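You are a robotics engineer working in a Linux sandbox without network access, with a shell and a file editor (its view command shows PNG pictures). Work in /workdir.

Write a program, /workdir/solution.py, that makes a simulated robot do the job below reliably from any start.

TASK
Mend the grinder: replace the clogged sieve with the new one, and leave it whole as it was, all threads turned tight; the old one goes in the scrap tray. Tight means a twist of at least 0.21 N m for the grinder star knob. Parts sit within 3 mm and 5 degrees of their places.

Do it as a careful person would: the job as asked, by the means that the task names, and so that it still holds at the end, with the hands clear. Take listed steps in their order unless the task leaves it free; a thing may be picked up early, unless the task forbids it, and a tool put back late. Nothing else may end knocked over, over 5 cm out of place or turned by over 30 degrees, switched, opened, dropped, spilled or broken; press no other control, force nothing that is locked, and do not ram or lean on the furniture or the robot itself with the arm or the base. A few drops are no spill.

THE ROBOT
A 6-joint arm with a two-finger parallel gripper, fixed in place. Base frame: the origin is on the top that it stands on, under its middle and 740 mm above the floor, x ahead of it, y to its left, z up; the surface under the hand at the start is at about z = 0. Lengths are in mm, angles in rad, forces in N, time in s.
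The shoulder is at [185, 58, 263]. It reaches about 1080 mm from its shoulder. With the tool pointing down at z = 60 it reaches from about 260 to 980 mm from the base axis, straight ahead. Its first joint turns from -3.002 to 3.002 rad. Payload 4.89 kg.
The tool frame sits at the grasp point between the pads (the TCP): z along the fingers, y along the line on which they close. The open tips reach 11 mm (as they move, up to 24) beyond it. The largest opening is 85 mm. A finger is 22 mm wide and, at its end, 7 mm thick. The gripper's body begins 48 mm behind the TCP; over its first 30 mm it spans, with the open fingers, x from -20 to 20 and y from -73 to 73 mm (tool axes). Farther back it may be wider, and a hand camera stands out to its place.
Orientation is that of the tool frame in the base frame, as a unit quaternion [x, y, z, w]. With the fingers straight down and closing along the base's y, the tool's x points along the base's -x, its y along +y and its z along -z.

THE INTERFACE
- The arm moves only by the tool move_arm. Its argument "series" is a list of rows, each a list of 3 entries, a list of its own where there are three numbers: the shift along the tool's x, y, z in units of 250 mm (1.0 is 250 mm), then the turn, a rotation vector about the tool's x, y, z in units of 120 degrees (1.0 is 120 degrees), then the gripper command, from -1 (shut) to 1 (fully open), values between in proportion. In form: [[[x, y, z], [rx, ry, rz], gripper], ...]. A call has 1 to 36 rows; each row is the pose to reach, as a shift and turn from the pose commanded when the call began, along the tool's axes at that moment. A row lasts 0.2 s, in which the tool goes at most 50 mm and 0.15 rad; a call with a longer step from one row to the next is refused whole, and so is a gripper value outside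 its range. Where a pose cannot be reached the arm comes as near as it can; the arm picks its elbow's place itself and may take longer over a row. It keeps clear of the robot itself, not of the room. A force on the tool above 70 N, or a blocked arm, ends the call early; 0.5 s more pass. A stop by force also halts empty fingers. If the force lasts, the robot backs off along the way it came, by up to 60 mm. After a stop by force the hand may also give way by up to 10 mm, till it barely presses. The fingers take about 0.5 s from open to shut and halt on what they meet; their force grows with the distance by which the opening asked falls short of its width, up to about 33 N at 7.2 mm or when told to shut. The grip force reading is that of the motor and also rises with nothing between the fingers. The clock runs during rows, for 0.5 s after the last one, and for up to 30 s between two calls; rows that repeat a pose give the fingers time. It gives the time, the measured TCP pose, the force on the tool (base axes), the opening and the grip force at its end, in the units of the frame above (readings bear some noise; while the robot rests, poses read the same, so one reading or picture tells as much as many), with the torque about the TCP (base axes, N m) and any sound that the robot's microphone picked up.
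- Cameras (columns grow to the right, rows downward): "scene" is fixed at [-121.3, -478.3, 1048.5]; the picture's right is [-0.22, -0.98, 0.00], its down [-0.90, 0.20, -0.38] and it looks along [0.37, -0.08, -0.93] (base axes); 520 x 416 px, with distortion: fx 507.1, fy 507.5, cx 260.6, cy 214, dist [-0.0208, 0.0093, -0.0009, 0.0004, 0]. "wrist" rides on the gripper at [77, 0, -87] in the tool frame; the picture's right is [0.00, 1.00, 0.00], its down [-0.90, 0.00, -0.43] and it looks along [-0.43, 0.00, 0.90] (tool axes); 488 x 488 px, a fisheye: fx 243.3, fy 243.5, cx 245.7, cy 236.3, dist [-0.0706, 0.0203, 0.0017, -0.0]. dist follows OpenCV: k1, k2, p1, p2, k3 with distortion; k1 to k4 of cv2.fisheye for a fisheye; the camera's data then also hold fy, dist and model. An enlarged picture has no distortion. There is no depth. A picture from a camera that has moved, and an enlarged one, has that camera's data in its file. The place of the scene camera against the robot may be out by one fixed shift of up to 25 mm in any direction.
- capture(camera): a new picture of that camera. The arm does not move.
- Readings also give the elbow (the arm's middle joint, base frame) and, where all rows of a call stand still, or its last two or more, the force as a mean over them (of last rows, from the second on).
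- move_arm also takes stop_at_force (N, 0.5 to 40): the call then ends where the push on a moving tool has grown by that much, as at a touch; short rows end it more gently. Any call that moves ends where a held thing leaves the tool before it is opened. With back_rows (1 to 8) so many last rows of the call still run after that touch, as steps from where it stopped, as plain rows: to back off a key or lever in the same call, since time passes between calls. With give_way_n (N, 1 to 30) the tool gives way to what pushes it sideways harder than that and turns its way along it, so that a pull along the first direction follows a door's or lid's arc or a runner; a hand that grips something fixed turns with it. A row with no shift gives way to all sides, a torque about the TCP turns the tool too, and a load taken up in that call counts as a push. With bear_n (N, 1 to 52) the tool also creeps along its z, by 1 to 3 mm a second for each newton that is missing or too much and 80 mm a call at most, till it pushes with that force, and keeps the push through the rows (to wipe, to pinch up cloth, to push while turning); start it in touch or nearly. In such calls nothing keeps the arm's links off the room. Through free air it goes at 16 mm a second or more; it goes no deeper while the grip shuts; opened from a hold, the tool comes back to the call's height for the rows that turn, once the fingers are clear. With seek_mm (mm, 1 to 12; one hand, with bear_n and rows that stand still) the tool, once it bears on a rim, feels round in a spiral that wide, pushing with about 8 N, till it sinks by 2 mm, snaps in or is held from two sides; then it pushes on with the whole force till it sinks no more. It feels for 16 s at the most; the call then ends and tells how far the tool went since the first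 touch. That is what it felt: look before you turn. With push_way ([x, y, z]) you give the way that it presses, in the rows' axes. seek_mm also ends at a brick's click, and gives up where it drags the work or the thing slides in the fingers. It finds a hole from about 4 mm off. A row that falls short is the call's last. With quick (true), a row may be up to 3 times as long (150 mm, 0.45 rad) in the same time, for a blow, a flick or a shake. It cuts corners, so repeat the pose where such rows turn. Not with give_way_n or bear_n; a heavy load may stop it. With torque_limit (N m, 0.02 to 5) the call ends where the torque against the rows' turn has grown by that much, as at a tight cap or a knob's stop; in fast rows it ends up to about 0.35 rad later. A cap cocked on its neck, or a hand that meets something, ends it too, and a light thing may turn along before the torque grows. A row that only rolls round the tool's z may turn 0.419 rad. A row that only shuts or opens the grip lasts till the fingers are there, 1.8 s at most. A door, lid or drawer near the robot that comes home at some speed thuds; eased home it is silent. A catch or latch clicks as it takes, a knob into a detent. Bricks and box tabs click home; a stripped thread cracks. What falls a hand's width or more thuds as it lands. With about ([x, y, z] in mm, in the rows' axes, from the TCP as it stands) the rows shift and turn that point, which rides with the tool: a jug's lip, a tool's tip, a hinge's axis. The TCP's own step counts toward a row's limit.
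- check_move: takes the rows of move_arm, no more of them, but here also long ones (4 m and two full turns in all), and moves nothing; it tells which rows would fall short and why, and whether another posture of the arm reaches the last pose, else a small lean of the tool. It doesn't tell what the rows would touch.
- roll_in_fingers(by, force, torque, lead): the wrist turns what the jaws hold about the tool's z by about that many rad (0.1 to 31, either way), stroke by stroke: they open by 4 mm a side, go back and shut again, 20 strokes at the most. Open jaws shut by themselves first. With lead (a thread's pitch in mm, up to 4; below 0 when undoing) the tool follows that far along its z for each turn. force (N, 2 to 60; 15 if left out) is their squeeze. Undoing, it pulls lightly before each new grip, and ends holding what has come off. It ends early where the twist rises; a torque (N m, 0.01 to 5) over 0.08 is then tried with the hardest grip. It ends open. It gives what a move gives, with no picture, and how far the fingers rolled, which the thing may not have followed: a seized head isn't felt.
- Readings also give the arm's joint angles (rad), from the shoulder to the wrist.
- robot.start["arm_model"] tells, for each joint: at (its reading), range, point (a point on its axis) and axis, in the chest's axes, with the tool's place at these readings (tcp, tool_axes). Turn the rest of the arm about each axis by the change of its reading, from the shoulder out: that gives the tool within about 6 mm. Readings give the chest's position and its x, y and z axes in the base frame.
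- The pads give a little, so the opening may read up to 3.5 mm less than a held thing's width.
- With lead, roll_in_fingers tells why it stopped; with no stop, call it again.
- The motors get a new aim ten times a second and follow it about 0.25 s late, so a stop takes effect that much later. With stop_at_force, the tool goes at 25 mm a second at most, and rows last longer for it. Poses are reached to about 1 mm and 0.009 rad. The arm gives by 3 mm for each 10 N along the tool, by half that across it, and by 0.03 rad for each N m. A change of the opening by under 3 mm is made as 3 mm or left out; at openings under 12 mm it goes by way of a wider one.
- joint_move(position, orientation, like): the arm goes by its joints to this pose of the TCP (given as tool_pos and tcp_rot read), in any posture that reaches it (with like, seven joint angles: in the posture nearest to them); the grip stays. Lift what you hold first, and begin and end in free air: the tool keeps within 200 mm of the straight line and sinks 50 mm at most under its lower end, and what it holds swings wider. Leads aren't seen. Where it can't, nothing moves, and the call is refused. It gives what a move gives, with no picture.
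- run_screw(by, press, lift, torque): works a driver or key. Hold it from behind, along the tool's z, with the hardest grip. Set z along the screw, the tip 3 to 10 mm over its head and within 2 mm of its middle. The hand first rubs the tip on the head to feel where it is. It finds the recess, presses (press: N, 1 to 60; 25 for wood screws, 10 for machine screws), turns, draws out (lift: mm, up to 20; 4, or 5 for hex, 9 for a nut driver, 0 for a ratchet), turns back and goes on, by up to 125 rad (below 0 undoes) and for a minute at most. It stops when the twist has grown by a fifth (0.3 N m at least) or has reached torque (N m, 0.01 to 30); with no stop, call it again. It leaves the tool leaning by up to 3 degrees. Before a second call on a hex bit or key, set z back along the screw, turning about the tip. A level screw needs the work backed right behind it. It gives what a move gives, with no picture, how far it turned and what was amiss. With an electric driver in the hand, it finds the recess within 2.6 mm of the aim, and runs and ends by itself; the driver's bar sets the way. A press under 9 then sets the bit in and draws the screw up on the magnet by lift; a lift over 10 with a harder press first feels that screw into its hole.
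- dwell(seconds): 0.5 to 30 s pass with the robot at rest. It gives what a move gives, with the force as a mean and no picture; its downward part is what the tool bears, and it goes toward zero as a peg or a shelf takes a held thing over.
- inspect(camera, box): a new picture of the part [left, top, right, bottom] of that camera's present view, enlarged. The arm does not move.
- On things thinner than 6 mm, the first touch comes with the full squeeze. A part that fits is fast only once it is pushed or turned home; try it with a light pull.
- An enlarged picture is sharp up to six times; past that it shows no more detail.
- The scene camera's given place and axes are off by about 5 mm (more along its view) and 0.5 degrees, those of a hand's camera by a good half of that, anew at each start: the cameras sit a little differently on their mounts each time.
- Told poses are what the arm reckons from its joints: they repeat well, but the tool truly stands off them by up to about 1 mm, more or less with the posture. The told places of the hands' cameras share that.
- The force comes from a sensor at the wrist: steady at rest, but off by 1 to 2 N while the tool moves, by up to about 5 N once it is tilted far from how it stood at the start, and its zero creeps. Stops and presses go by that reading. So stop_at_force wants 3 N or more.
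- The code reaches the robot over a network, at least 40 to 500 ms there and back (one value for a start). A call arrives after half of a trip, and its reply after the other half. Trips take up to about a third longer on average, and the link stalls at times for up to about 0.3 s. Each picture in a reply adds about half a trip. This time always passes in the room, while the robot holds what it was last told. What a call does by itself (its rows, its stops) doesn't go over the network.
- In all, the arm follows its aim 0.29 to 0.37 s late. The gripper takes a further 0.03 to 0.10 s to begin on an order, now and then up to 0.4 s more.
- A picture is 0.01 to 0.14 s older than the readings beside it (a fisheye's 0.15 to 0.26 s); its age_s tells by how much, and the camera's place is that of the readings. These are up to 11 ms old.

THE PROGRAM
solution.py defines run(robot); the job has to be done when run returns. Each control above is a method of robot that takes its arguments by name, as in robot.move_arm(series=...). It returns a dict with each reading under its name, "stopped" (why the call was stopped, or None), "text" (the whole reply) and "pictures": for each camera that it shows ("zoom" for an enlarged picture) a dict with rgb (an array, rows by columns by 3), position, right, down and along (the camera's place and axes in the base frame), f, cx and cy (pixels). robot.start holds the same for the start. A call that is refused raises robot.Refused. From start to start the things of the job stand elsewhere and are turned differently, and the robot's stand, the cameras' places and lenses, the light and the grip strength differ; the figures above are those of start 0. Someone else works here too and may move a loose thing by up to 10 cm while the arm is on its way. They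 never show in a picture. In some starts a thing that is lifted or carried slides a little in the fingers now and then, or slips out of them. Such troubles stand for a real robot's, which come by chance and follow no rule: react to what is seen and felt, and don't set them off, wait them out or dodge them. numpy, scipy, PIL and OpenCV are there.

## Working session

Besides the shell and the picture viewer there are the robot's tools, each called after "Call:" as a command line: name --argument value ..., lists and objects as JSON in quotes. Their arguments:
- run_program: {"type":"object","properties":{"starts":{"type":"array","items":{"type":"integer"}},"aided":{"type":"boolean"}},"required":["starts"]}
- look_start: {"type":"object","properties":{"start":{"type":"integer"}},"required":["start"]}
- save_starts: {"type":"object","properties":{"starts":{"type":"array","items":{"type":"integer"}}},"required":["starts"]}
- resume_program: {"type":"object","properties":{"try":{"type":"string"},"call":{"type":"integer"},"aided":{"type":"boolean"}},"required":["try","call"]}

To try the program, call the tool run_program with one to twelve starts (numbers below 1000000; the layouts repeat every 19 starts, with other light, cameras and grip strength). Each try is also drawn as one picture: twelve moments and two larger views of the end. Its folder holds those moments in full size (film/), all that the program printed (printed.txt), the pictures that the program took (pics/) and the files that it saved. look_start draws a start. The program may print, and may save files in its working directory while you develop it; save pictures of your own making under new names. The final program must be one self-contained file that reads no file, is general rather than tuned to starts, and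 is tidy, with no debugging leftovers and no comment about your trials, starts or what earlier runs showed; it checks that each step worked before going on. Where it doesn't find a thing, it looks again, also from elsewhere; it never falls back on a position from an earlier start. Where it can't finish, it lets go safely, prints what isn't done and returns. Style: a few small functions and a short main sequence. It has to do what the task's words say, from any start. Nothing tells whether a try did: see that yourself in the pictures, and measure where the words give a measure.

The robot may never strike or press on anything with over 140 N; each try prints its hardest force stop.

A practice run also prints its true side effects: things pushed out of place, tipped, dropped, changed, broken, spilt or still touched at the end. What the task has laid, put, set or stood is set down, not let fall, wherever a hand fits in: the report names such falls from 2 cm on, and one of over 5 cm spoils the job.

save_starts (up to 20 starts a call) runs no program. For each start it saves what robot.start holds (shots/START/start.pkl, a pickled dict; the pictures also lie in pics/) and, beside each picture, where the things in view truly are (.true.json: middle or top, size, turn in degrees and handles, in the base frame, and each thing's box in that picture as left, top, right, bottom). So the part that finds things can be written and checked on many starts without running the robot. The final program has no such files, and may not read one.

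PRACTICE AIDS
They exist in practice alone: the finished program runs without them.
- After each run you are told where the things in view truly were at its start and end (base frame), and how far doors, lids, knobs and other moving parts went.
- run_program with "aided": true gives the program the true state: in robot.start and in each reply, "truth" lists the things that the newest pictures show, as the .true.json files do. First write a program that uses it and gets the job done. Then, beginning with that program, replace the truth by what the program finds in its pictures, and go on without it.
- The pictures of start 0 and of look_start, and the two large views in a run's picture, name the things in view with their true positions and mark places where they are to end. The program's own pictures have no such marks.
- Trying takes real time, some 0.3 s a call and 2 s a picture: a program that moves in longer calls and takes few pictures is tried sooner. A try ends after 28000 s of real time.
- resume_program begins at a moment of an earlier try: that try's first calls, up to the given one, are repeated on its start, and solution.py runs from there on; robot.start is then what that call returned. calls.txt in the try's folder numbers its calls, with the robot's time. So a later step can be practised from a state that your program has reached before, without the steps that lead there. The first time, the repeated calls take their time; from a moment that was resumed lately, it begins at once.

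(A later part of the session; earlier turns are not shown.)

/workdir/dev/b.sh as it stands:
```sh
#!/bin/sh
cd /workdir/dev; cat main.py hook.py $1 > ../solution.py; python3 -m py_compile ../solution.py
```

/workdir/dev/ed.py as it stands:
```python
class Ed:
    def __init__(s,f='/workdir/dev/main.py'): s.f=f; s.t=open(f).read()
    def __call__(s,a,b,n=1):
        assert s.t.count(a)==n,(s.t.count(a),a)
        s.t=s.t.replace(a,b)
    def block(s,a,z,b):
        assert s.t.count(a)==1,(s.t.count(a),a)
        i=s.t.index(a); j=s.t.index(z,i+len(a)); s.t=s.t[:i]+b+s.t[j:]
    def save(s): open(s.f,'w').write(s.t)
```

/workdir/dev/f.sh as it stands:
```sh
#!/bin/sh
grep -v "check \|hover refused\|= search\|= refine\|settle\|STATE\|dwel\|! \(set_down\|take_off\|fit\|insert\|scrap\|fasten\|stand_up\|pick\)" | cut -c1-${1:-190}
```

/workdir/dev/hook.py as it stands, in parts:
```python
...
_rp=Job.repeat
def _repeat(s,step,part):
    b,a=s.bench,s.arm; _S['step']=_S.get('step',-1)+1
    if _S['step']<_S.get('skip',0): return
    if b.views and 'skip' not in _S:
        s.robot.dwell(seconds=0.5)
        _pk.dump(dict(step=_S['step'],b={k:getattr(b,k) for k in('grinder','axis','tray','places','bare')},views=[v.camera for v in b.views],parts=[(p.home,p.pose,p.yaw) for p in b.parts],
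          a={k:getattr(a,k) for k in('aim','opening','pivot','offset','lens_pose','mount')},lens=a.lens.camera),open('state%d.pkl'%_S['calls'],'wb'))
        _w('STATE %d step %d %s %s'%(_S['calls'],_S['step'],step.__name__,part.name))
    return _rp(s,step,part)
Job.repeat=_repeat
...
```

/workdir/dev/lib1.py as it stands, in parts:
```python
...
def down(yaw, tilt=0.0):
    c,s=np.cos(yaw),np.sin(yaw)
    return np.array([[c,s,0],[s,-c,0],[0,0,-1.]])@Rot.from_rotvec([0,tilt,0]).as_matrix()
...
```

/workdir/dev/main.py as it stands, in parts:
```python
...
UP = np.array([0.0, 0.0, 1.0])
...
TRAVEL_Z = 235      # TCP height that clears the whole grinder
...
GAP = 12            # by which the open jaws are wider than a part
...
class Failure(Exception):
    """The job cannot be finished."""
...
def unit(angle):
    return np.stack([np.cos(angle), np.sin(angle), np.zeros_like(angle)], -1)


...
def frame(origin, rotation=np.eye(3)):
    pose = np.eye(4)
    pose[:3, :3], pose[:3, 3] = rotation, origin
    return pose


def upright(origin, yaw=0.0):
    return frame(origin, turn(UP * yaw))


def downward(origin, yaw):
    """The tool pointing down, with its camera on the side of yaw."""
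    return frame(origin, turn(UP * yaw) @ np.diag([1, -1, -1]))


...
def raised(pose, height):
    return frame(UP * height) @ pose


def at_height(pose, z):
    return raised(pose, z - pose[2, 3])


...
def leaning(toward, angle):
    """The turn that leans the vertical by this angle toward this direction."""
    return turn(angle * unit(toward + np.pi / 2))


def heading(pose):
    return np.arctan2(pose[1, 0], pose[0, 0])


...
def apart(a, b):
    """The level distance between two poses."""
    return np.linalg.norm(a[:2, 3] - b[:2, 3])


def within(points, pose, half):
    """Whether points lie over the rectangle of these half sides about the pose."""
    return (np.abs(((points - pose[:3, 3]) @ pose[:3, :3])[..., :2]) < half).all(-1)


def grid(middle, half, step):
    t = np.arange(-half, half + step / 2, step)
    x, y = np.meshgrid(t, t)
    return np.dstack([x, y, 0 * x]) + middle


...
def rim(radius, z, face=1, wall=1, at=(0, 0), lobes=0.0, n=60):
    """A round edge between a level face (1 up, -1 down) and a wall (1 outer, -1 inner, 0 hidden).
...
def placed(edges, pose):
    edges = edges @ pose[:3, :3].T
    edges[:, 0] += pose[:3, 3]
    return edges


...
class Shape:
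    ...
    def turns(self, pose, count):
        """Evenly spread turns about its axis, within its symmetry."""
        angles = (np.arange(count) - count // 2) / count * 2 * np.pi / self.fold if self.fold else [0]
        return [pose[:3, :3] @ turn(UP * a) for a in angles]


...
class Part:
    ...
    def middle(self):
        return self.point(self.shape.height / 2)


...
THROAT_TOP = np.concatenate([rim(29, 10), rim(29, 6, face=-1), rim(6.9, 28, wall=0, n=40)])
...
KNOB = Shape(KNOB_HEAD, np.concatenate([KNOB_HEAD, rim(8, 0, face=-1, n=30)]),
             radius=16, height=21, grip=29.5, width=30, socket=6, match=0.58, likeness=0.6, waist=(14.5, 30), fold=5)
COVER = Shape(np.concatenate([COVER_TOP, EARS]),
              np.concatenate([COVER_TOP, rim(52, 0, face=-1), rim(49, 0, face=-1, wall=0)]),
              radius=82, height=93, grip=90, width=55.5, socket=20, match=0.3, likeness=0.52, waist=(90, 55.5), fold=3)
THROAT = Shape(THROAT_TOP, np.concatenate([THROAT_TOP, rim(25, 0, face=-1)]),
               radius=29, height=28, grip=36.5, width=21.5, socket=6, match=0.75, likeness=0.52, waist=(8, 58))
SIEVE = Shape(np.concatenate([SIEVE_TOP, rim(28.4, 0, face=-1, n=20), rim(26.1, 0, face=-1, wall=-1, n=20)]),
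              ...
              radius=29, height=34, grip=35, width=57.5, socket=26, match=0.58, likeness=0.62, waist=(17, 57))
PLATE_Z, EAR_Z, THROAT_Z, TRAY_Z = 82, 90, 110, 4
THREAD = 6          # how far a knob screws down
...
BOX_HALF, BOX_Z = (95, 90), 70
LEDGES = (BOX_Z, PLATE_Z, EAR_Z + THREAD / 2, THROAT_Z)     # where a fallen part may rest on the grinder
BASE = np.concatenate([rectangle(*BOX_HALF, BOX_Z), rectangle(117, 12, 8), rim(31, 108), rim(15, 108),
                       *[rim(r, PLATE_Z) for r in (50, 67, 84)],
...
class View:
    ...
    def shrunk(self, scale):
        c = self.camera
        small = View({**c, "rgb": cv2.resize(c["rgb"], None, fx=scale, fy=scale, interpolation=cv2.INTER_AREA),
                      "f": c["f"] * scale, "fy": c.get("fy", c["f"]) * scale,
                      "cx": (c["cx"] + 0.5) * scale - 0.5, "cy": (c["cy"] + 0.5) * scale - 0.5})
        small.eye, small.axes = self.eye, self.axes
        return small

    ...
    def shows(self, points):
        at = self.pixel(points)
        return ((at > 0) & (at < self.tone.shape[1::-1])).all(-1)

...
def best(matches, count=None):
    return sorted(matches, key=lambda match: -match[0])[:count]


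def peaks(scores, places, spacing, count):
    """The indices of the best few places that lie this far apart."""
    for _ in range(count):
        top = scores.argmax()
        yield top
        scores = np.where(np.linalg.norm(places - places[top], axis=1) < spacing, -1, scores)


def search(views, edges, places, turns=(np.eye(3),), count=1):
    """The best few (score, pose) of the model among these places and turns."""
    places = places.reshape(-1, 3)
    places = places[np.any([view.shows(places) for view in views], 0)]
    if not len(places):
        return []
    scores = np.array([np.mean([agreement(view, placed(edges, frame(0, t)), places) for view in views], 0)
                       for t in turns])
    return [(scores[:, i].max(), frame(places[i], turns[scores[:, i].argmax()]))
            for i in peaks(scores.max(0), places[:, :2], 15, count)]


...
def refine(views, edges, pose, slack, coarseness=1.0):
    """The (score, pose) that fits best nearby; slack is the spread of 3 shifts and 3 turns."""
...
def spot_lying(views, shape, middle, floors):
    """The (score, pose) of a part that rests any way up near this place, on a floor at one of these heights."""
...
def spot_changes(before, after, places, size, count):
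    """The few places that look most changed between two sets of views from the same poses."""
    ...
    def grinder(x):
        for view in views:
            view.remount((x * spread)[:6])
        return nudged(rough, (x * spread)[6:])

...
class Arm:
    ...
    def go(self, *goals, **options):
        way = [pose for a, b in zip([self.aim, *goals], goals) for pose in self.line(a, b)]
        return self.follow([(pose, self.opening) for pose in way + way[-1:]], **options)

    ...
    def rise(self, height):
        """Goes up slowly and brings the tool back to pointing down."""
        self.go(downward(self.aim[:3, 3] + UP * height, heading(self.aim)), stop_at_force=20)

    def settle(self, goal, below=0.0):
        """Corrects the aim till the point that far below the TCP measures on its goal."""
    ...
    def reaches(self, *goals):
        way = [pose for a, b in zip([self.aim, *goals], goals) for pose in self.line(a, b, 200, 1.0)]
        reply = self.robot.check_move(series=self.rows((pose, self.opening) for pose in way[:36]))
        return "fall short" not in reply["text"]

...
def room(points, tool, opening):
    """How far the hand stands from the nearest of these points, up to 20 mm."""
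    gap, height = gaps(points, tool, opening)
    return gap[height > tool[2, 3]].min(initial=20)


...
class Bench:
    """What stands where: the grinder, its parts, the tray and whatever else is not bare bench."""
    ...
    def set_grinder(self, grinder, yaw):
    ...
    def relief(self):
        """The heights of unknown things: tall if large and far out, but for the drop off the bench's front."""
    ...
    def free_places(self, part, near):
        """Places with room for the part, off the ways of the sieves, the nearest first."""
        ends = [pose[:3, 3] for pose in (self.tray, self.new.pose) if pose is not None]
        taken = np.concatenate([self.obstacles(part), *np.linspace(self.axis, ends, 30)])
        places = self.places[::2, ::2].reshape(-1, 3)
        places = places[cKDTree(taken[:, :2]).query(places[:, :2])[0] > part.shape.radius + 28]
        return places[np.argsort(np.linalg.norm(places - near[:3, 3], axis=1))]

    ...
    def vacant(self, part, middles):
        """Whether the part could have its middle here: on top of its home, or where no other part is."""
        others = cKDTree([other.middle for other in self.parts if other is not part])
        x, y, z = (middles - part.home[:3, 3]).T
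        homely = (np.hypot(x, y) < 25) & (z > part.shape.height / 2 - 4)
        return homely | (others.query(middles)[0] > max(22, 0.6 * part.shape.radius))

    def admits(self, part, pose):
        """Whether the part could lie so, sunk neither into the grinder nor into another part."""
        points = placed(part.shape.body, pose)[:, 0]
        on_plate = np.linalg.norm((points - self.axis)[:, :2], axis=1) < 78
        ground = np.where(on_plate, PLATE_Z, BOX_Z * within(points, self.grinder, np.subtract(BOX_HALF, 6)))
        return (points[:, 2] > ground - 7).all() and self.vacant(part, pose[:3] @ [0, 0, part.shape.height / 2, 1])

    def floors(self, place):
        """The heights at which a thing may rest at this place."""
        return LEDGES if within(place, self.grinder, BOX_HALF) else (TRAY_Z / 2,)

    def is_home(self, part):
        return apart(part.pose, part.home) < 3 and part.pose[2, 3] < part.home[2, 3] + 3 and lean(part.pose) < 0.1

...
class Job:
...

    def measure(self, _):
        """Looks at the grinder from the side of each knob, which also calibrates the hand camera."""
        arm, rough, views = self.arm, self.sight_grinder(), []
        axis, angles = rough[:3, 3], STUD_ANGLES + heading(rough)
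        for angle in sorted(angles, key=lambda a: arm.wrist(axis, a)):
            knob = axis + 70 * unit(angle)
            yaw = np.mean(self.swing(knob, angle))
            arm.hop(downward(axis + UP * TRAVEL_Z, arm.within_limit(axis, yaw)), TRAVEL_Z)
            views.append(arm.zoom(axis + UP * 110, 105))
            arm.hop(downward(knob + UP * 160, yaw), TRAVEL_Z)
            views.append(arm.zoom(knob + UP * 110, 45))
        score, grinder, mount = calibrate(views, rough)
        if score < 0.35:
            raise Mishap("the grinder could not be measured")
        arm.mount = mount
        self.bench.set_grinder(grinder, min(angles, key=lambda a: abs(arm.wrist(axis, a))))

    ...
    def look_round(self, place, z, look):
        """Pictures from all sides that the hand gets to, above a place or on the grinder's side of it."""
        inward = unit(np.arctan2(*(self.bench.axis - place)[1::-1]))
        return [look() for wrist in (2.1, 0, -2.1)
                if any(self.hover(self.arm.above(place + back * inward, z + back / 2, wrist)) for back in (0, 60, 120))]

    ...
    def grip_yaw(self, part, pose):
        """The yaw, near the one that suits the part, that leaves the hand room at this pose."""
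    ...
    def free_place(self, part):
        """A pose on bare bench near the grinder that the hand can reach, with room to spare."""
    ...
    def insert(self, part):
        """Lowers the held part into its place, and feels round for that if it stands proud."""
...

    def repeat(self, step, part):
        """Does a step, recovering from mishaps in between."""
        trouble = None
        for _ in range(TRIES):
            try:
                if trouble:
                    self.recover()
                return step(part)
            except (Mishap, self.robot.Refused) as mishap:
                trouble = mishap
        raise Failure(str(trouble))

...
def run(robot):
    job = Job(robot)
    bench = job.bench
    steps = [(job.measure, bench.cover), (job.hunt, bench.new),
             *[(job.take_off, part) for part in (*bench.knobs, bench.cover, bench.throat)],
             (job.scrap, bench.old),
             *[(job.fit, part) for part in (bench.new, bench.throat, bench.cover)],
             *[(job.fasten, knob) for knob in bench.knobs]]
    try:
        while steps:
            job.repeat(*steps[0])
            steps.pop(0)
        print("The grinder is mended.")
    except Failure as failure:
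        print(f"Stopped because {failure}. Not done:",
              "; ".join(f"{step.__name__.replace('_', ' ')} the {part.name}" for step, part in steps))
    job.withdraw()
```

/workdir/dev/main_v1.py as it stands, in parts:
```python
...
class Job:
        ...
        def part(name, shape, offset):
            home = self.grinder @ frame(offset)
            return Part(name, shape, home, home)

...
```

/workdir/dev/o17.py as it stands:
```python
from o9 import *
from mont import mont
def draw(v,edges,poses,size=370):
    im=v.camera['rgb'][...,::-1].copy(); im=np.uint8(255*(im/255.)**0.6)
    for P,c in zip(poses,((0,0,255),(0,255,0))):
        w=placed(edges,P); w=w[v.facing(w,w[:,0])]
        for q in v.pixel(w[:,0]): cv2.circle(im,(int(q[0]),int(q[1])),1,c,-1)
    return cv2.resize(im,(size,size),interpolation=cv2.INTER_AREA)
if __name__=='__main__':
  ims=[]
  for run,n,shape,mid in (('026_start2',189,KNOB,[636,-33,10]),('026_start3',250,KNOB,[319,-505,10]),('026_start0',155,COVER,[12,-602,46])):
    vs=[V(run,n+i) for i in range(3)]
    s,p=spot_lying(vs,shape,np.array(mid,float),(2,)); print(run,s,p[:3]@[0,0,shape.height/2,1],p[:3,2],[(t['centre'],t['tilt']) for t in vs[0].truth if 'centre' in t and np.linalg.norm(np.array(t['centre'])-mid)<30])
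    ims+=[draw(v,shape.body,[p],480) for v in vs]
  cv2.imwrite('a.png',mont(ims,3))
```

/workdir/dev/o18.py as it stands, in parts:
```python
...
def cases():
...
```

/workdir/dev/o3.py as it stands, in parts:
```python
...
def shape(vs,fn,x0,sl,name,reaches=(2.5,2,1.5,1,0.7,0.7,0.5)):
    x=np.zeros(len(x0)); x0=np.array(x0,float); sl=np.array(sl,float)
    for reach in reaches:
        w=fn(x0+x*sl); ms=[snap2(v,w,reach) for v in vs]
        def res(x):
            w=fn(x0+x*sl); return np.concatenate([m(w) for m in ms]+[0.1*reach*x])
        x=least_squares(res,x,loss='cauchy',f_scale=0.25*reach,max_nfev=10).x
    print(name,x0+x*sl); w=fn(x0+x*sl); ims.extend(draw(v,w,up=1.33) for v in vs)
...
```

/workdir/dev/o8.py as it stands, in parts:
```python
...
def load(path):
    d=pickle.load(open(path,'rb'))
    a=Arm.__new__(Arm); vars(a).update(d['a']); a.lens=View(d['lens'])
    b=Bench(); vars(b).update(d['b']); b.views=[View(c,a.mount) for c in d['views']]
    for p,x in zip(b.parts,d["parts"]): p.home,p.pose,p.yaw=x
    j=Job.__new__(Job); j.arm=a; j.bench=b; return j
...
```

```bash
cd /workdir/dev; cp main.py main_v3a.py; cat > /tmp/e.py <<'EOF'
import sys; sys.path.insert(0,'/workdir/dev')
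from ed import Ed
e=Ed()
# rise with a fallback
e('''        self.aim, self.opening = self.pose, 85
        model''','''        self.aim, self.plumb, self.opening = self.pose, self.pose, 85
        model''')
e('''    """Moves by absolute poses; aim is the pose last commanded, pose the one measured."""''',
'''    """Moves by absolute poses: pose is the one measured, aim the last commanded, plumb the last pointing down."""''')
e('''            start, part = self.aim, way[i:i + 36]
''','''            start, part = self.aim, way[i:i + 36]
            if start[2, 2] < -0.999:
                self.plumb = downward(start[:3, 3], heading(start))
''')
e.block('    def rise(self, height):','    def settle(','''    def rise(self, height):
        """Goes up slowly and brings the tool back to pointing down, here or where it last did so."""
        up = raised(self.aim, height)
        here = downward(up[:3, 3], heading(up))
        self.go(*([here] if self.reaches(here) else [up, at_height(self.plumb, up[2, 3])]), stop_at_force=20)

''')
# parking with margin
e.block('    def free_place(self, part):','    # Handling parts','''    def free_place(self, part):
        """A pose on bare bench near the grinder, as far inside the hand's reach as the bench allows."""
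        free, obstacles = self.bench.free_places(part, part.home), self.bench.obstacles(part)
        for margin, farthest in ((110, 330), (70, 330), (35, np.inf)):
            places = free[np.linalg.norm(free - self.bench.axis, axis=1) < farthest]
            while len(places):
                pose = frame(places[0], part.pose[:3, :3])
                tool = downward(places[0] + UP * part.shape.grip, self.grip_yaw(part, pose))
                around = [frame(margin * unit(a)) @ tool for a in np.arange(8) * np.pi / 4]
                if room(obstacles, tool, part.shape.width + GAP) > 12 and self.arm.reaches(
                        at_height(tool, TRAVEL_Z), *around):
                    return pose
                places = places[np.linalg.norm(places - places[0], axis=1) > 25]
        raise Failure(f"there is no room to put the {part.name} down")

''')
e('''        if score < shape.match:
            return False
        part.pose''','''        needed = shape.match if apart(pose, part.home) < 5 else max(shape.match, 0.48)
        if score < needed or not self.bench.admits(part, pose):
            return False
        part.pose''')
e("socket=26, match=0.58","socket=26, match=0.62")
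# footings
e.block('def spot_lying(views','def spot_changes(','''def spot_lying(views, shape, middle, footings, admits):
    """The (score, pose) of a part that rests any way up near this place, on footings and in a pose admitted."""
    step, centred = 1.2 + shape.radius / 14, frame(-UP * shape.height / 2)
    edges = placed(shape.body, centred)
    coarse = [view.shrunk(2 / step * np.linalg.norm(middle - view.eye) / view.camera["f"]) for view in views]
    places = footings(grid([*middle[:2], 0], 11 * step, step))
    tilts = [leaning(2.4 * i, np.arccos(1 - i / 125)) for i in range(251)]

    def sift(matches):
        return [(score * admits(pose @ centred), pose) for score, pose in matches]

    scores, poses = map(np.array, zip(*sift(match for tilt in tilts for match in search(
        coarse, edges[::4], places - UP * (edges[:, 0] @ tilt[2]).min(), [tilt], 2))))
    varied = peaks(scores, np.hstack([poses[:, :3, 2], poses[:, :3, 3] / shape.radius]), 0.4, 36)
    slack = np.array([3, 3, 3, 0.15, 0.15, 0.15])
    fits = [refine(coarse, edges, poses[i], slack, step) for i in varied]
    for count, fine in ((36, step / 2), (10, step / 4), (3, 1), (2, 1)):
        cube = np.array([grid(UP * z * fine, 2 * fine, fine) for z in range(-2, 3)])
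        fits = [search(views, edges[::2], cube + pose[:3, 3], shape.turns(pose, 12 if shape is KNOB else 1))[0]
                for _, pose in best(fits, count)]
        fits = sift(refine(views, edges, pose, slack, max(fine, 1)) for _, pose in fits)
        score, pose = best(fits)[0]
        fits.append((score, pose @ downward(UP * (2 * shape.waist[0] - shape.height), 0)))
    return score, pose @ centred


''')
e.block('    def hiding_places(self, part):','    def vacant(','''    def footings(self, places):
        """Where a thing may rest over these places of the bench."""
        on_box = within(places, self.grinder, BOX_HALF)
        return np.concatenate([places[~on_box] + UP * TRAY_Z / 2, *[places[on_box] + UP * z for z in LEDGES]])

    def hiding_places(self, part):
        """Where a lost part may stand: on the bench, in the tray or on the grinder."""
        places = grid(self.axis, 450, 3).reshape(-1, 3)
        to_open, to_clutter = (cKDTree(self.places[mask]).query(places)[0]
                               for mask in (self.relief() < 250, ~self.bare))
        on_box = within(places, self.grinder, BOX_HALF)
        found = [places[~on_box & (to_open < part.shape.radius / 2 + 20) & (to_clutter < 25)],
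                 self.footings(places[on_box])]
        if self.tray is not None:
            found.append(places[within(places, self.tray, (50, 40))] + UP * TRAY_Z)
        found = np.concatenate(found)
        return found[self.vacant(part, found + UP * part.shape.height / 2)]

''')
e.block('    def floors(self, place):','    def is_home(','')
e('''        score, pose = spot_lying(views, shape, middle, self.bench.floors(middle))
        if score < 0.6 * shape.match or not self.bench.admits(part, pose):
''','''        score, pose = spot_lying(views, shape, middle, bench.footings, lambda pose: bench.admits(part, pose))
        if score < 0.6 * shape.match:
''')
e('''        shape = part.shape
        views = self.look_round(middle''','''        bench, shape = self.bench, part.shape
        views = self.look_round(middle''')
e('''            middle = pose[:3] @ [0, 0, part.shape.height / 2, 1]
            part.pose = upright([*middle[:2], np.median(self.bench.floors(middle))], heading(pose))
''','''            x, y, _ = pose[:3] @ [0, 0, part.shape.height / 2, 1]
            part.pose = upright(self.bench.footings(np.array([[x, y, 0]])).mean(0), heading(pose))
''')
e.save()
EOF
python3 /tmp/e.py; cat o9.py | head -20; cat o22.py; python3 o18.py | head -1
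python3 - <<'EOF'
import pickle
C=pickle.load(open('/workdir/dev/cases.pkl','rb'))
for c in C:
    if c['k']=='throat' and c['d']<40: print(c['run'],c['ns'],c['true'],c['old'])
EOF
```

```text
import sys,pickle,time; sys.path.insert(0,'.')
from main import *
def V(run,n):
    d=pickle.load(open(f'/workdir/runs/{run}/v{n:03d}.pkl','rb')); v=View(d['pictures']['p'],d['mount']); v.truth=d['truth']; return v
def show(views,edges,pose,out='a.png',more=()):
    ims=[]
    for v in views:
        im=v.camera['rgb'][...,::-1].copy()
        for P,c in ((pose,(0,0,255)),*[(m,(0,255,0)) for m in more]):
            w=placed(edges,P); w=w[v.facing(w,w[:,0])]
            for q in v.pixel(w[:,0]): cv2.circle(im,(int(q[0]),int(q[1])),1,c,-1)
        ims.append(cv2.resize(im,(480,480)))
    cv2.imwrite(out,np.hstack(ims))
if __name__=='__main__':
    vs=[V('021_start2',n) for n in (47,48,49)]
    home=upright([609.45,153.4,82],0); E=np.concatenate([COVER.edges,COVER.under])
    print([agreement(v,placed(E,home)) for v in vs],[agreement(v,placed(COVER.edges,home)) for v in vs])
    print(refine(vs,E,home,np.array([3,3,3,.15,.15,.15])))
    s,p=spot_lying(vs,COVER,np.array([609.45,153.4,128.5]),70+46.5+np.array([-1,50]),0); print(s,p)
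    show(vs,E,p,more=[home])
from o17 import *
import o20
CS=pickle.load(open('cases.pkl','rb')); ims=[]
for a in sys.argv[1:]:
    run,n=a.split(':'); c=[c for c in CS if c['run']==run and c['ns'][0]==int(n)][0]
    s,p,t=o20.one(c); print(a,s); sh=o20.SH[c['k']]
    ims+=[draw(V(run,i),sh.body,[p],400) for i in (c['ns']*2)[:3]]
cv2.imwrite('a.png',mont(ims,3))
Counter({('knob', np.False_): 203, ('knob', np.True_): 155, ('sieve', np.False_): 133, ('cover', np.False_): 60, ('sieve', np.True_): 58, ('throat', np.True_): 43, ('throat', np.False_): 33, ('cover', np.True_): 24})
023_start1 [81, 82, 83] ([447.0, -291.0, 14.0], 0) 0.84
023_start11 [82, 83, 84] ([76.0, -536.0, 14.0], 0) 0.84
023_start13 [72, 73, 74] ([60.0, -522.0, 14.0], 0) 0.84
023_start14 [85, 86, 87] ([474.0, -122.0, 14.0], 0) 0.82
023_start15 [104, 105, 106] ([491.0, -43.0, 17.0], 137) 0.56
023_start15 [113, 114, 115] ([261.0, -377.0, 14.0], 0) 0.83
023_start17 [60, 61, 62] ([721.0, -292.0, 14.0], 0) 0.8
024_start0 [48, 49, 50] ([277.0, -534.0, 96.0], 0) 0.79
024_start11 [51, 52, 53] ([200.0, -558.0, 128.0], 32) 0.9
024_start11 [57, 58, 59] ([402.0, -778.0, 14.0], 0) 0.82
024_start16 [48, 49, 50] ([178.0, -554.0, 130.0], 0) 0.77
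024_start17 [51, 52, 53] ([663.0, -275.0, 96.0], 0) 0.78
024_start2 [68, 69, 70] ([611.0, 151.0, 128.0], 21) 0.78
024_start2 [74, 75, 76] ([760.0, 343.0, 14.0], 0) 0.82
024_start2 [155, 156, 157] ([760.0, 344.0, 14.0], 0) 0.82
024_start3 [48, 49, 50] ([73.0, -514.0, 14.0], 0) 0.83
024_start3 [94, 95, 96] ([159.0, -511.0, 111.0], 66) 0.81
024_start3 [100, 101, 102] ([386.0, -658.0, 14.0], 0) 0.82
024_start5 [48, 49, 50] ([110.0, -611.0, 14.0], 0) 0.83
024_start9 [48, 49, 50] ([699.0, -160.0, 14.0], 0) 0.8
024_start9 [120, 121, 122] ([791.0, -74.0, 14.0], 0) 0.83
026_start0 [48, 49, 50] ([267.0, -465.0, 17.0], 137) 0.73
026_start0 [54, 55, 56] ([65.0, -808.0, 29.0], 90) 0.45
026_start0 [57, 58, 59] ([65.0, -808.0, 29.0], 90) 0.64
026_start0 [63, 64, 65] ([68.0, -791.0, 14.0], 0) 0.83
026_start0 [115, 116, 117] ([82.0, -778.0, 14.0], 0) 0.83
026_start11 [90, 91, 92] ([461.0, -562.0, 14.0], 0) 0.83
026_start11 [152, 153, 154] ([339.0, -557.0, 14.0], 0) 0.83
026_start14 [54, 55, 56] ([431.0, -9.0, 14.0], 0) 0.82
026_start17 [86, 87, 88] ([487.0, -112.0, 14.0], 0) 0.82
026_start17 [151, 152, 153] ([497.0, -125.0, 14.0], 0) 0.81
026_start2 [48, 49, 50] ([610.0, 154.0, 124.0], 0) 0.82
026_start2 [140, 141, 142] ([343.0, 123.0, 14.0], 0) 0.83
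026_start3 [48, 49, 50] ([133.0, -515.0, 96.0], 0) 0.21
026_start3 [63, 64, 65] ([133.0, -515.0, 96.0], 0) 0.8
026_start3 [150, 151, 152] ([132.0, -509.0, 96.0], 0) 0.78
026_start4 [54, 55, 56] ([351.0, -289.0, 17.0], 137) 0.71
026_start4 [60, 61, 62] ([435.0, -756.0, 17.0], 137) 0.54
026_start4 [75, 76, 77] ([435.0, -756.0, 17.0], 137) 0.55
026_start7 [51, 52, 53] ([129.0, -540.0, 96.0], 0) 0.78
026_start7 [113, 114, 115] ([137.0, -540.0, 96.0], 0) 0.77
026_start9 [116, 117, 118] ([679.0, -140.0, 14.0], 0) 0.81
026_start9 [173, 174, 175] ([678.0, -140.0, 14.0], 0) 0.8
```

```bash
cd /workdir/dev; cat > /tmp/e.py <<'EOF'
import sys; sys.path.insert(0,'/workdir/dev')
from ed import Ed
e=Ed('/workdir/dev/o20.py')
e("    s,p=spot_lying(vs,sh,mid,LEDGES if within(mid,G,BOX_HALF) else (2,))",
"""    b=Bench(); b.set_grinder(G,0); part={'knob':b.knobs[0],'cover':b.cover,'throat':b.throat,'sieve':b.new}[c['k']]
    for q in b.parts:
        if q is not part: q.pose=frame([0,0,-999])
    s,p=spot_lying(vs,sh,mid,b.footings,lambda pose:b.admits(part,pose))""")
e.save()
EOF
python3 /tmp/e.py; python3 o22.py 026_start4:60 026_start0:54
```

```text
026_start4:60 0.6719103480015617
026_start0:54 0.44152040020779015
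```

View /workdir/dev/a.png

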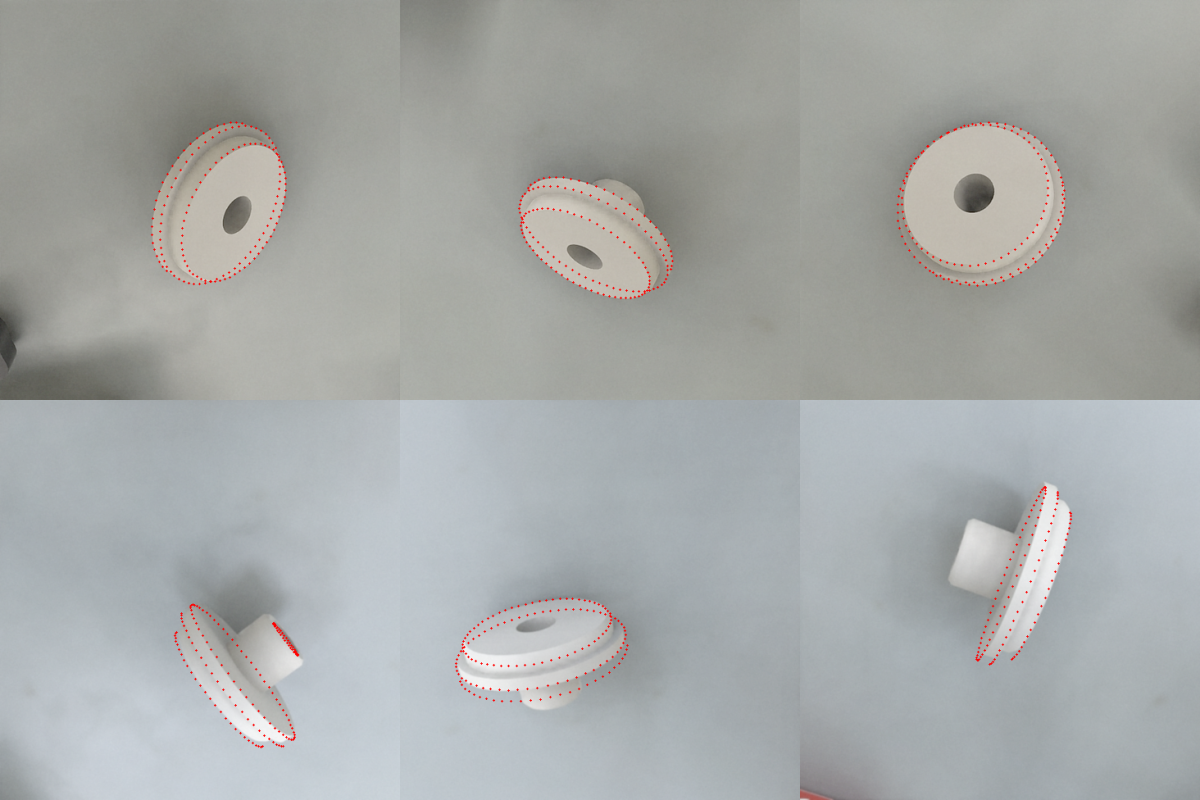

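```bash
cd /workdir/dev; cat > /tmp/e.py <<'EOF'
import sys; sys.path.insert(0,'/workdir/dev')
from ed import Ed
e=Ed()
e("THROAT = Shape(THROAT_TOP, np.concatenate([THROAT_TOP, rim(25, 0, face=-1)]),",
"""THROAT = Shape(THROAT_TOP, np.concatenate([THROAT_TOP, rim(10.7, 28, n=30), rim(25, 0, face=-1),
                                           rim(6.9, 0, face=-1, wall=0, n=40)]),""")
e.save()
EOF
python3 /tmp/e.py; time python3 o20.py + 1 200
```

```text
Still running in the background as job /tmp/bash_jobs.1000/83319649152b (pid 7327).
```

```bash
cat /tmp/bash_jobs.1000/83319649152b/stdout; ps aux | grep o20 | head; uptime
```

```text
agent     7554  0.0  0.0   4320  2676 ?        S    06:02   0:00 grep o20
 06:02:35 up  6:05,  0 users,  load average: 2.15, 2.04, 1.94
```

```bash
cat /tmp/bash_jobs.1000/83319649152b/stdout /tmp/bash_jobs.1000/83319649152b/stderr
```

```text
BAD 026_start3 262 knob 24 ([319.0, -505.0, 15.0], 90) 0.21 -> 0.3 2 151
BAD 023_start1 103 cover 71 ([262.0, -548.0, -694.0], 0) 0.29 -> 0.29 780 109
throat 0.55 0.69 0.70 0.70 0.70 0.72 0.72 0.73 0.73 0.73 0.74 0.74 0.75 0.75 0.75 0.75 0.75 0.76 0.76 0.76 0.76 0.76 0.76 0.76 0.77 0.77 0.77 0.77 0.77 0.77 0.77 0.77 0.78 0.78 0.78 0.78 0.78 0.81 0.82 0.84
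cover 0.50 0.62 0.68 0.70 0.74 0.74 0.76 0.78 0.81
knob 0.59 0.59 0.62 0.63 0.68 0.70 0.71 0.72 0.72 0.72 0.72 0.72 0.73 0.73 0.73 0.73 0.73 0.73 0.74 0.74 0.76 0.76 0.77 0.77 0.77 0.77 0.78 0.78 0.78 0.78 0.79 0.79 0.79 0.79 0.79 0.79 0.79 0.79 0.80 0.80 0.80 0.80 0.81 0.81 0.81 0.81 0.81 0.82 0.83 0.83 0.83 0.83 0.85 0.86 0.86 0.86 0.86 0.87 0.87 0.87 0.87 0.88 0.88 0.88 0.88 0.88 0.88 0.89 0.89 0.89 0.89 0.89 0.89 0.89 0.89 0.90 0.90 0.90 0.90 0.90 0.90 0.91 0.91 0.91 0.91 0.91 0.91 0.92 0.92 0.92 0.92 0.92 0.93
sieve 0.70 0.79 0.79 0.82 0.84 0.86 0.86 0.86 0.87 0.87 0.87 0.87 0.87 0.87 0.88 0.88 0.89 0.89 0.89 0.89 0.89 0.89 0.91 0.91 0.92 0.92 0.92 0.92 0.92 0.93 0.93 0.93 0.93 0.94 0.94 0.94 0.94 0.94 0.94 0.94 0.94 0.94 0.94 0.94 0.94 0.96
time 13.455335755031578 28.613080158000002

real	21m43.228s
user	42m18.273s
sys	0m27.572s
```

```bash
cd /workdir/dev; (python3 o20.py - 1 110 > /tmp/neg.txt 2>&1 &) ; python3 - <<'EOF'
import pickle,glob,re
for run in ('026_start2','026_start17'):
    last=None
    for f in sorted(glob.glob(f'/workdir/runs/{run}/v*.pkl')):
        d=pickle.load(open(f,'rb')); T=[t for t in (d['truth'] or []) if 'tray' in t['name']]
        if T:
            c=(T[0].get('centre'),T[0].get('yaw'))
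            if c!=last: print(run,f[-8:],c,d['tool'] and d['tool'][0]); last=c
EOF
```

```text
026_start2 v002.pkl (None, 0.0) None
026_start17 v002.pkl (None, -180.0) None
026_start17 v106.pkl (None, 178.0) [590.1, -252.2, 328.5]
```

```bash
cd /workdir/dev; python3 - <<'EOF'
import pickle,glob,re
for run in ('026_start2','026_start17'):
    last=None
    for f in sorted(glob.glob(f'/workdir/runs/{run}/v*.pkl')):
        d=pickle.load(open(f,'rb')); T=[t for t in (d['truth'] or []) if 'tray' in t['name']]
        if T:
            c={k:v for k,v in T[0].items() if k in('top','yaw','middle','position')}
            if c!=last: print(run,f[-8:],c,d['tool'] and d['tool'][0]); last=c
print(T[0])
EOF
```

```text
026_start2 v002.pkl {'top': [870.0, 148.0, 4.0], 'yaw': 0.0} None
026_start2 v062.pkl {'top': [904.0, 147.0, 4.0], 'yaw': 0.0} [609.7, 153.5, 330.0]
026_start17 v002.pkl {'top': [330.0, -248.0, 4.0], 'yaw': -180.0} None
026_start17 v106.pkl {'top': [277.0, -247.0, 4.0], 'yaw': 178.0} [590.1, -252.2, 328.5]
{'name': 'scrap tray', 'top': [277.0, -247.0, 4.0], 'size': [104.0, 84.0], 'yaw': 178.0}
```

```bash
cd /workdir/runs; n=$(grep -n "view 62 truth" 026_start2/log.txt | cut -d: -f1); sed -n "$((n-42)),$((n))p" 026_start2/log.txt | sh ../dev/f.sh 170 | tail -26; echo ------;  n=$(grep -n "view 106 truth" 026_start17/log.txt | cut -d: -f1); sed -n "$((n-50)),$((n))p" 026_start17/log.txt | sh ../dev/f.sh 170 | tail -30
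```

```text
  982.2  > locate  clogged sieve@<609.5 153.5 82.0 y-0.0 l0.0>
  982.2   > examine  clogged sieve@<609.5 153.5 82.0 y-0.0 l0.0>
  987.4    view 61 truth [('d sieve', [610.0, 154.0, 99.0], 0.0, 0), ('w sieve', [481.0, 88.0, 17.0], -158.0, 0)]
  987.4   = examine  -> True
  987.4  > stand_up  clogged sieve@<609.2 154.7 82.2 y-0.0 l0.0>
  987.4  > pick  clogged sieve@<609.2 154.7 82.2 y-0.0 l0.0>
  987.4   > grasp  clogged sieve@<609.2 154.7 82.2 y-0.0 l0.0> 117.25
  989.1    #431 move  p[609.4, 153.9, 176.5] F[0.1, 0.6, 0.6] T0.01 w69.2  
  990.7    #432 move {'stop_at_force': 8} p[608.8, 155.0, 162.5] F[1.1, -0.1, 0.2] T0.00 w69.2  
  999.5    #438 move {'stop_at_force': 6} p[609.8, 155.1, 117.2] F[1.0, -0.4, 0.6] T0.02 w69.2  
 1005.5   > grip  clogged sieve@<609.2 154.7 82.2 y-0.0 l0.0>
 1007.5    #444 move  p[609.2, 154.4, 117.4] F[1.2, -0.1, 0.0] T-0.01 w58.0  
 1009.9   #445 move {'stop_at_force': 20} p[608.9, 154.3, 151.4] F[0.8, -0.7, 0.1] T-0.01 w58.0  
 1009.9  > set_down  clogged sieve@<609.2 154.7 82.2 y-0.0 l0.0> <870.5 147.5 4.0 y180.0 l0.0> 4.71
 1009.9   > carry  clogged sieve@<609.2 154.7 82.2 y-0.0 l0.0> <870.5 147.1 39.2 y-90.0 l0.2>
 1013.3    #446 move  p[716.4, 152.3, 130.3] F[0.4, -0.6, -0.3] T-0.01 w72.0  
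 1017.1    #449 DROP clogged sieve at [107, -1, 95] -> [([175, 0, 29], 90)]
 1017.1   ! carry Mishap: test drop
 1017.1 > recover 
 1017.1  > let_go 
 1019.0   #450 move  p[716.3, 151.9, 130.6] F[0.3, -0.7, -0.3] T-0.02 w8.8  
 1022.0  #451 move {'stop_at_force': 20} p[716.3, 151.6, 181.1] F[1.2, 0.3, -0.4] T-0.01 w8.8  
 1023.8  #452 move  p[716.3, 151.6, 181.0] F[0.7, 0.3, -0.3] T-0.01 w85.2  
 1023.8 > scrap  clogged sieve@<716.4 152.7 2.0 y-0.0 l0.0>
 1023.8  > survey 
 1030.5   view 62 truth [('w sieve', [481.0, 88.0, 17.0], -158.0, 0), ('ar knob', [748.0, 104.0, 11.0], 172.0, 0)]
------
 1758.9   > hunt  clogged sieve@<497.9 -249.7 87.5 y180.0 l0.0>
 1758.9    > survey 
 1785.2    = spot_changes [v92 v91 v90] -> [[415.749, -255.29, 17.0] [364.749, -225.29, 17.0] [364.749, -285.29, 17.0] [244.749, -249.29, 21.0] [592.749, -240.29, 127.0]]
 1785.2    > scrutinize  clogged sieve@<497.9 -249.7 87.5 y180.0 l0.0> [415.749, -255.29, 17.0]
 1816.7     = spot_lying [v102 v103 v104] -> [0.92 <423.6 -253.7 0.8 y-2.4 l0.1>] (8s)
 1816.7     > examine  clogged sieve@<497.9 -249.7 87.5 y180.0 l0.0> <423.6 -253.7 0.8 y180.0 l0.0>
 1834.2     = examine  -> True
 1834.2    = scrutinize  -> [1.00 <423.3 -254.1 -0.3 y180.0 l0.0>]
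 1834.2  > stand_up  clogged sieve@<423.3 -254.1 -0.3 y180.0 l0.0>
 1834.2  > pick  clogged sieve@<423.3 -254.1 -0.3 y180.0 l0.0>
 1834.2   > grasp  clogged sieve@<423.3 -254.1 -0.3 y180.0 l0.0> 34.71
 1836.6    #705 move  p[423.2, -253.4, 160.5] F[0.1, 0.6, 0.0] T0.04 w69.3  
 1841.2    #706 move {'stop_at_force': 8} p[423.3, -254.6, 79.9] F[0.6, 0.8, -0.2] T0.02 w69.3  
 1847.3    #709 move {'stop_at_force': 6} p[422.9, -254.1, 34.1] F[0.5, 0.6, 0.0] T0.03 w69.3  
 1847.3   > grip  clogged sieve@<423.3 -254.1 -0.3 y180.0 l0.0>
 1849.7    #710 move  p[422.9, -254.1, 34.2] F[0.8, 0.5, 0.3] T0.03 w57.5  
 1851.4   #711 move {'stop_at_force': 20} p[423.0, -254.3, 42.3] F[0.1, 0.8, -1.7] T-0.01 w57.5  
 1851.4  > set_down  clogged sieve@<423.3 -254.1 -0.3 y180.0 l0.0> <279.2 -245.8 4.0 y178.0 l0.0> 1.57
 1851.4   > carry  clogged sieve@<423.3 -254.1 -0.3 y180.0 l0.0> <278.8 -245.8 38.5 y90.0 l0.0>
 1855.1    #712 move  p[322.1, -248.9, 76.5] F[-0.3, 0.3, -0.1] T0.00 w71.6  
 1859.6    #715 DROP clogged sieve at [267, -3, 42] -> [([224, -2, 17], 180)]
 1859.6   ! carry Mishap: test drop
 1859.6 > recover 
 1859.6  > let_go 
 1862.5   #716 move  p[322.2, -248.8, 76.5] F[-0.4, 0.4, -0.3] T-0.01 w7.1  
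 1865.8  #717 move {'stop_at_force': 20} p[322.0, -248.4, 126.4] F[-0.4, 0.8, -0.3] T0.00 w7.1  
 1867.9  #718 move  p[322.0, -248.5, 126.3] F[-0.4, 1.0, -0.5] T0.00 w85.3  
 1867.9 > scrap  clogged sieve@<322.7 -248.8 2.0 y180.0 l0.0>
 1867.9  > survey 
 1877.7   view 106 truth [('ar knob', [466.0, -206.0, 11.0], 64.0, 0), ('ar knob', [720.0, -221.0, 11.0], -175.0, 0)]
```

```bash
cd /workdir/runs; grep -n "DROP clogged\|> set_down  clogged\|> scrap\|> tip  clogged" 026_start17/log.txt | cut -c1-170; python3 - <<'EOF'
import pickle
for n in range(90,108):
    d=pickle.load(open(f'/workdir/runs/026_start17/v{n:03d}.pkl','rb')); T=[(t['name'][:7],t.get('top') or t.get('centre'),t.get('tilt')) for t in (d['truth'] or []) if 'tray' in t['name'] or 'clog' in t['name']]
    print(n,T)
EOF
```

```text
456: 1650.6 > scrap  clogged sieve@<589.7 -252.3 82.0 y180.0 l0.0>
479: 1707.4  > set_down  clogged sieve@<590.0 -251.7 82.2 y180.0 l0.0> <329.7 -246.3 4.0 y180.0 l0.0> 1.57
483: 1715.4    #649 DROP clogged sieve at [92, -2, 96] -> [([78, -1, 99], 0)]
492: 1723.4 > scrap  clogged sieve@<497.9 -249.7 87.5 y180.0 l0.0>
516: 1851.4  > set_down  clogged sieve@<423.3 -254.1 -0.3 y180.0 l0.0> <279.2 -245.8 4.0 y178.0 l0.0> 1.57
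520: 1859.6    #715 DROP clogged sieve at [267, -3, 42] -> [([224, -2, 17], 180)]
529: 1867.9 > scrap  clogged sieve@<322.7 -248.8 2.0 y180.0 l0.0>
570: 2032.0  > set_down  clogged sieve@<365.4 -249.4 0.5 y180.0 l0.0> <278.2 -245.8 4.0 y180.0 l0.0> 1.54
90 [('clogged', [590.0, -252.0, 99.0], 0), ('scrap t', [330.0, -248.0, 4.0], None), ('scrap t', [330.0, -248.0, 14.0], 0)]
91 [('clogged', [590.0, -252.0, 99.0], 0), ('scrap t', [330.0, -248.0, 4.0], None), ('scrap t', [330.0, -248.0, 14.0], 0)]
92 [('clogged', [590.0, -252.0, 99.0], 0), ('scrap t', [330.0, -248.0, 4.0], None), ('scrap t', [330.0, -248.0, 14.0], 0)]
93 [('clogged', [590.0, -252.0, 99.0], 0), ('scrap t', [330.0, -248.0, 4.0], None), ('scrap t', [330.0, -248.0, 14.0], 0)]
94 [('clogged', [590.0, -252.0, 99.0], 0), ('scrap t', [330.0, -248.0, 4.0], None), ('scrap t', [330.0, -248.0, 14.0], 0)]
95 []
96 []
97 []
98 []
99 []
100 []
101 []
102 []
103 []
104 []
105 []
106 [('clogged', [366.0, -250.0, 17.0], 180), ('scrap t', [277.0, -247.0, 4.0], None), ('scrap t', [277.0, -247.0, 14.0], 0)]
107 [('clogged', [366.0, -250.0, 17.0], 180), ('scrap t', [277.0, -247.0, 4.0], None), ('scrap t', [277.0, -247.0, 14.0], 0)]
```

```bash
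for i in $(seq 56); do pgrep -f o20.py >/dev/null || break; sleep 10; done; cat /tmp/neg.txt
```

```text
throat 0.18/120/30 0.27/107/39 0.29/103/24 0.38/156/96 0.39/159/10 0.40/157/102 0.57/171/105 0.58/171/105 0.59/172/105 0.61/162/107
knob 0.00/73/76 0.31/108/86 0.31/74/13* 0.32/82/11 0.36/95/16 0.37/91/104* 0.38/65/14 0.38/90/15 0.41/81/12 0.42/98/18 0.44/90/97 0.49/77/15 0.50/77/11 0.51/73/11 0.65/76/11* 0.67/73/19* 0.68/80/11*
sieve 0.25/61/117 0.27/55/111 0.28/64/118 0.31/122/112 0.31/89/44 0.35/61/117 0.35/74/108 0.49/103/47 0.57/74/25*
cover 0.29/37/151 0.34/153/54 0.36/144/47 0.37/149/50 0.37/54/80 0.37/91/50 0.39/100/62 0.51/101/62 0.61/82/66*
time 16.759103636066666 31.813246813000006
```

```bash
cd /workdir/dev; cat > /tmp/e.py <<'EOF'
import sys; sys.path.insert(0,'/workdir/dev')
from ed import Ed
e=Ed()
e("match=0.58, likeness=0.6,","match=0.58, likeness=0.58,")
e("match=0.3, likeness=0.52","match=0.3, likeness=0.56")
e("match=0.75, likeness=0.52","match=0.75, likeness=0.6")
e("PLATE_Z, EAR_Z, THROAT_Z, TRAY_Z = 82, 90, 110, 4","PLATE_Z, EAR_Z, ROTOR_Z, THROAT_Z, TRAY_Z = 82, 90, 108, 110, 4")
e("rim(31, 108), rim(15, 108)","rim(31, ROTOR_Z), rim(15, ROTOR_Z)")
e('''        on_plate = np.linalg.norm((points - self.axis)[:, :2], axis=1) < 78
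        ground = np.where(on_plate, PLATE_Z, BOX_Z * within(points, self.grinder, np.subtract(BOX_HALF, 6)))
''','''        out = np.linalg.norm((points - self.axis)[:, :2], axis=1)
        ground = np.select([out < 13, out < 78, within(points, self.grinder, np.subtract(BOX_HALF, 6))],
                           [ROTOR_Z, PLATE_Z, BOX_Z])
''')
e('''    places = places[np.any([view.shows(places) for view in views], 0)]
    if not len(places):
        return []
''','''    shown = np.any([view.shows(places) for view in views], 0)
    places = places[shown] if shown.any() else places[:1]
''')
e("def measure(self, _):","def measure(self):")
e("def repeat(self, step, part):","def repeat(self, step, *parts):")
e("return step(part)","return step(*parts)")
e.block("    steps = [(job.measure, bench.cover)","        while steps:",'''    steps = [*[(job.take_off, part) for part in (*bench.knobs, bench.cover, bench.throat)],
             (job.scrap, bench.old),
             *[(job.fit, part) for part in (bench.new, bench.throat, bench.cover)],
             *[(job.fasten, knob) for knob in bench.knobs]]
    try:
        job.repeat(job.measure)
        job.repeat(job.hunt, bench.new)
''')
e.save()
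e=Ed('/workdir/dev/hook.py')
e("def _repeat(s,step,part):","def _repeat(s,step,*pp):")
e("step.__name__,part.name))","step.__name__,pp and pp[0].name))")
e("return _rp(s,step,part)","return _rp(s,step,*pp)")
e("'aim','opening'","'aim','plumb','opening'")
e.save()
EOF
python3 /tmp/e.py; sh b.sh
```

```text
(no output)
```

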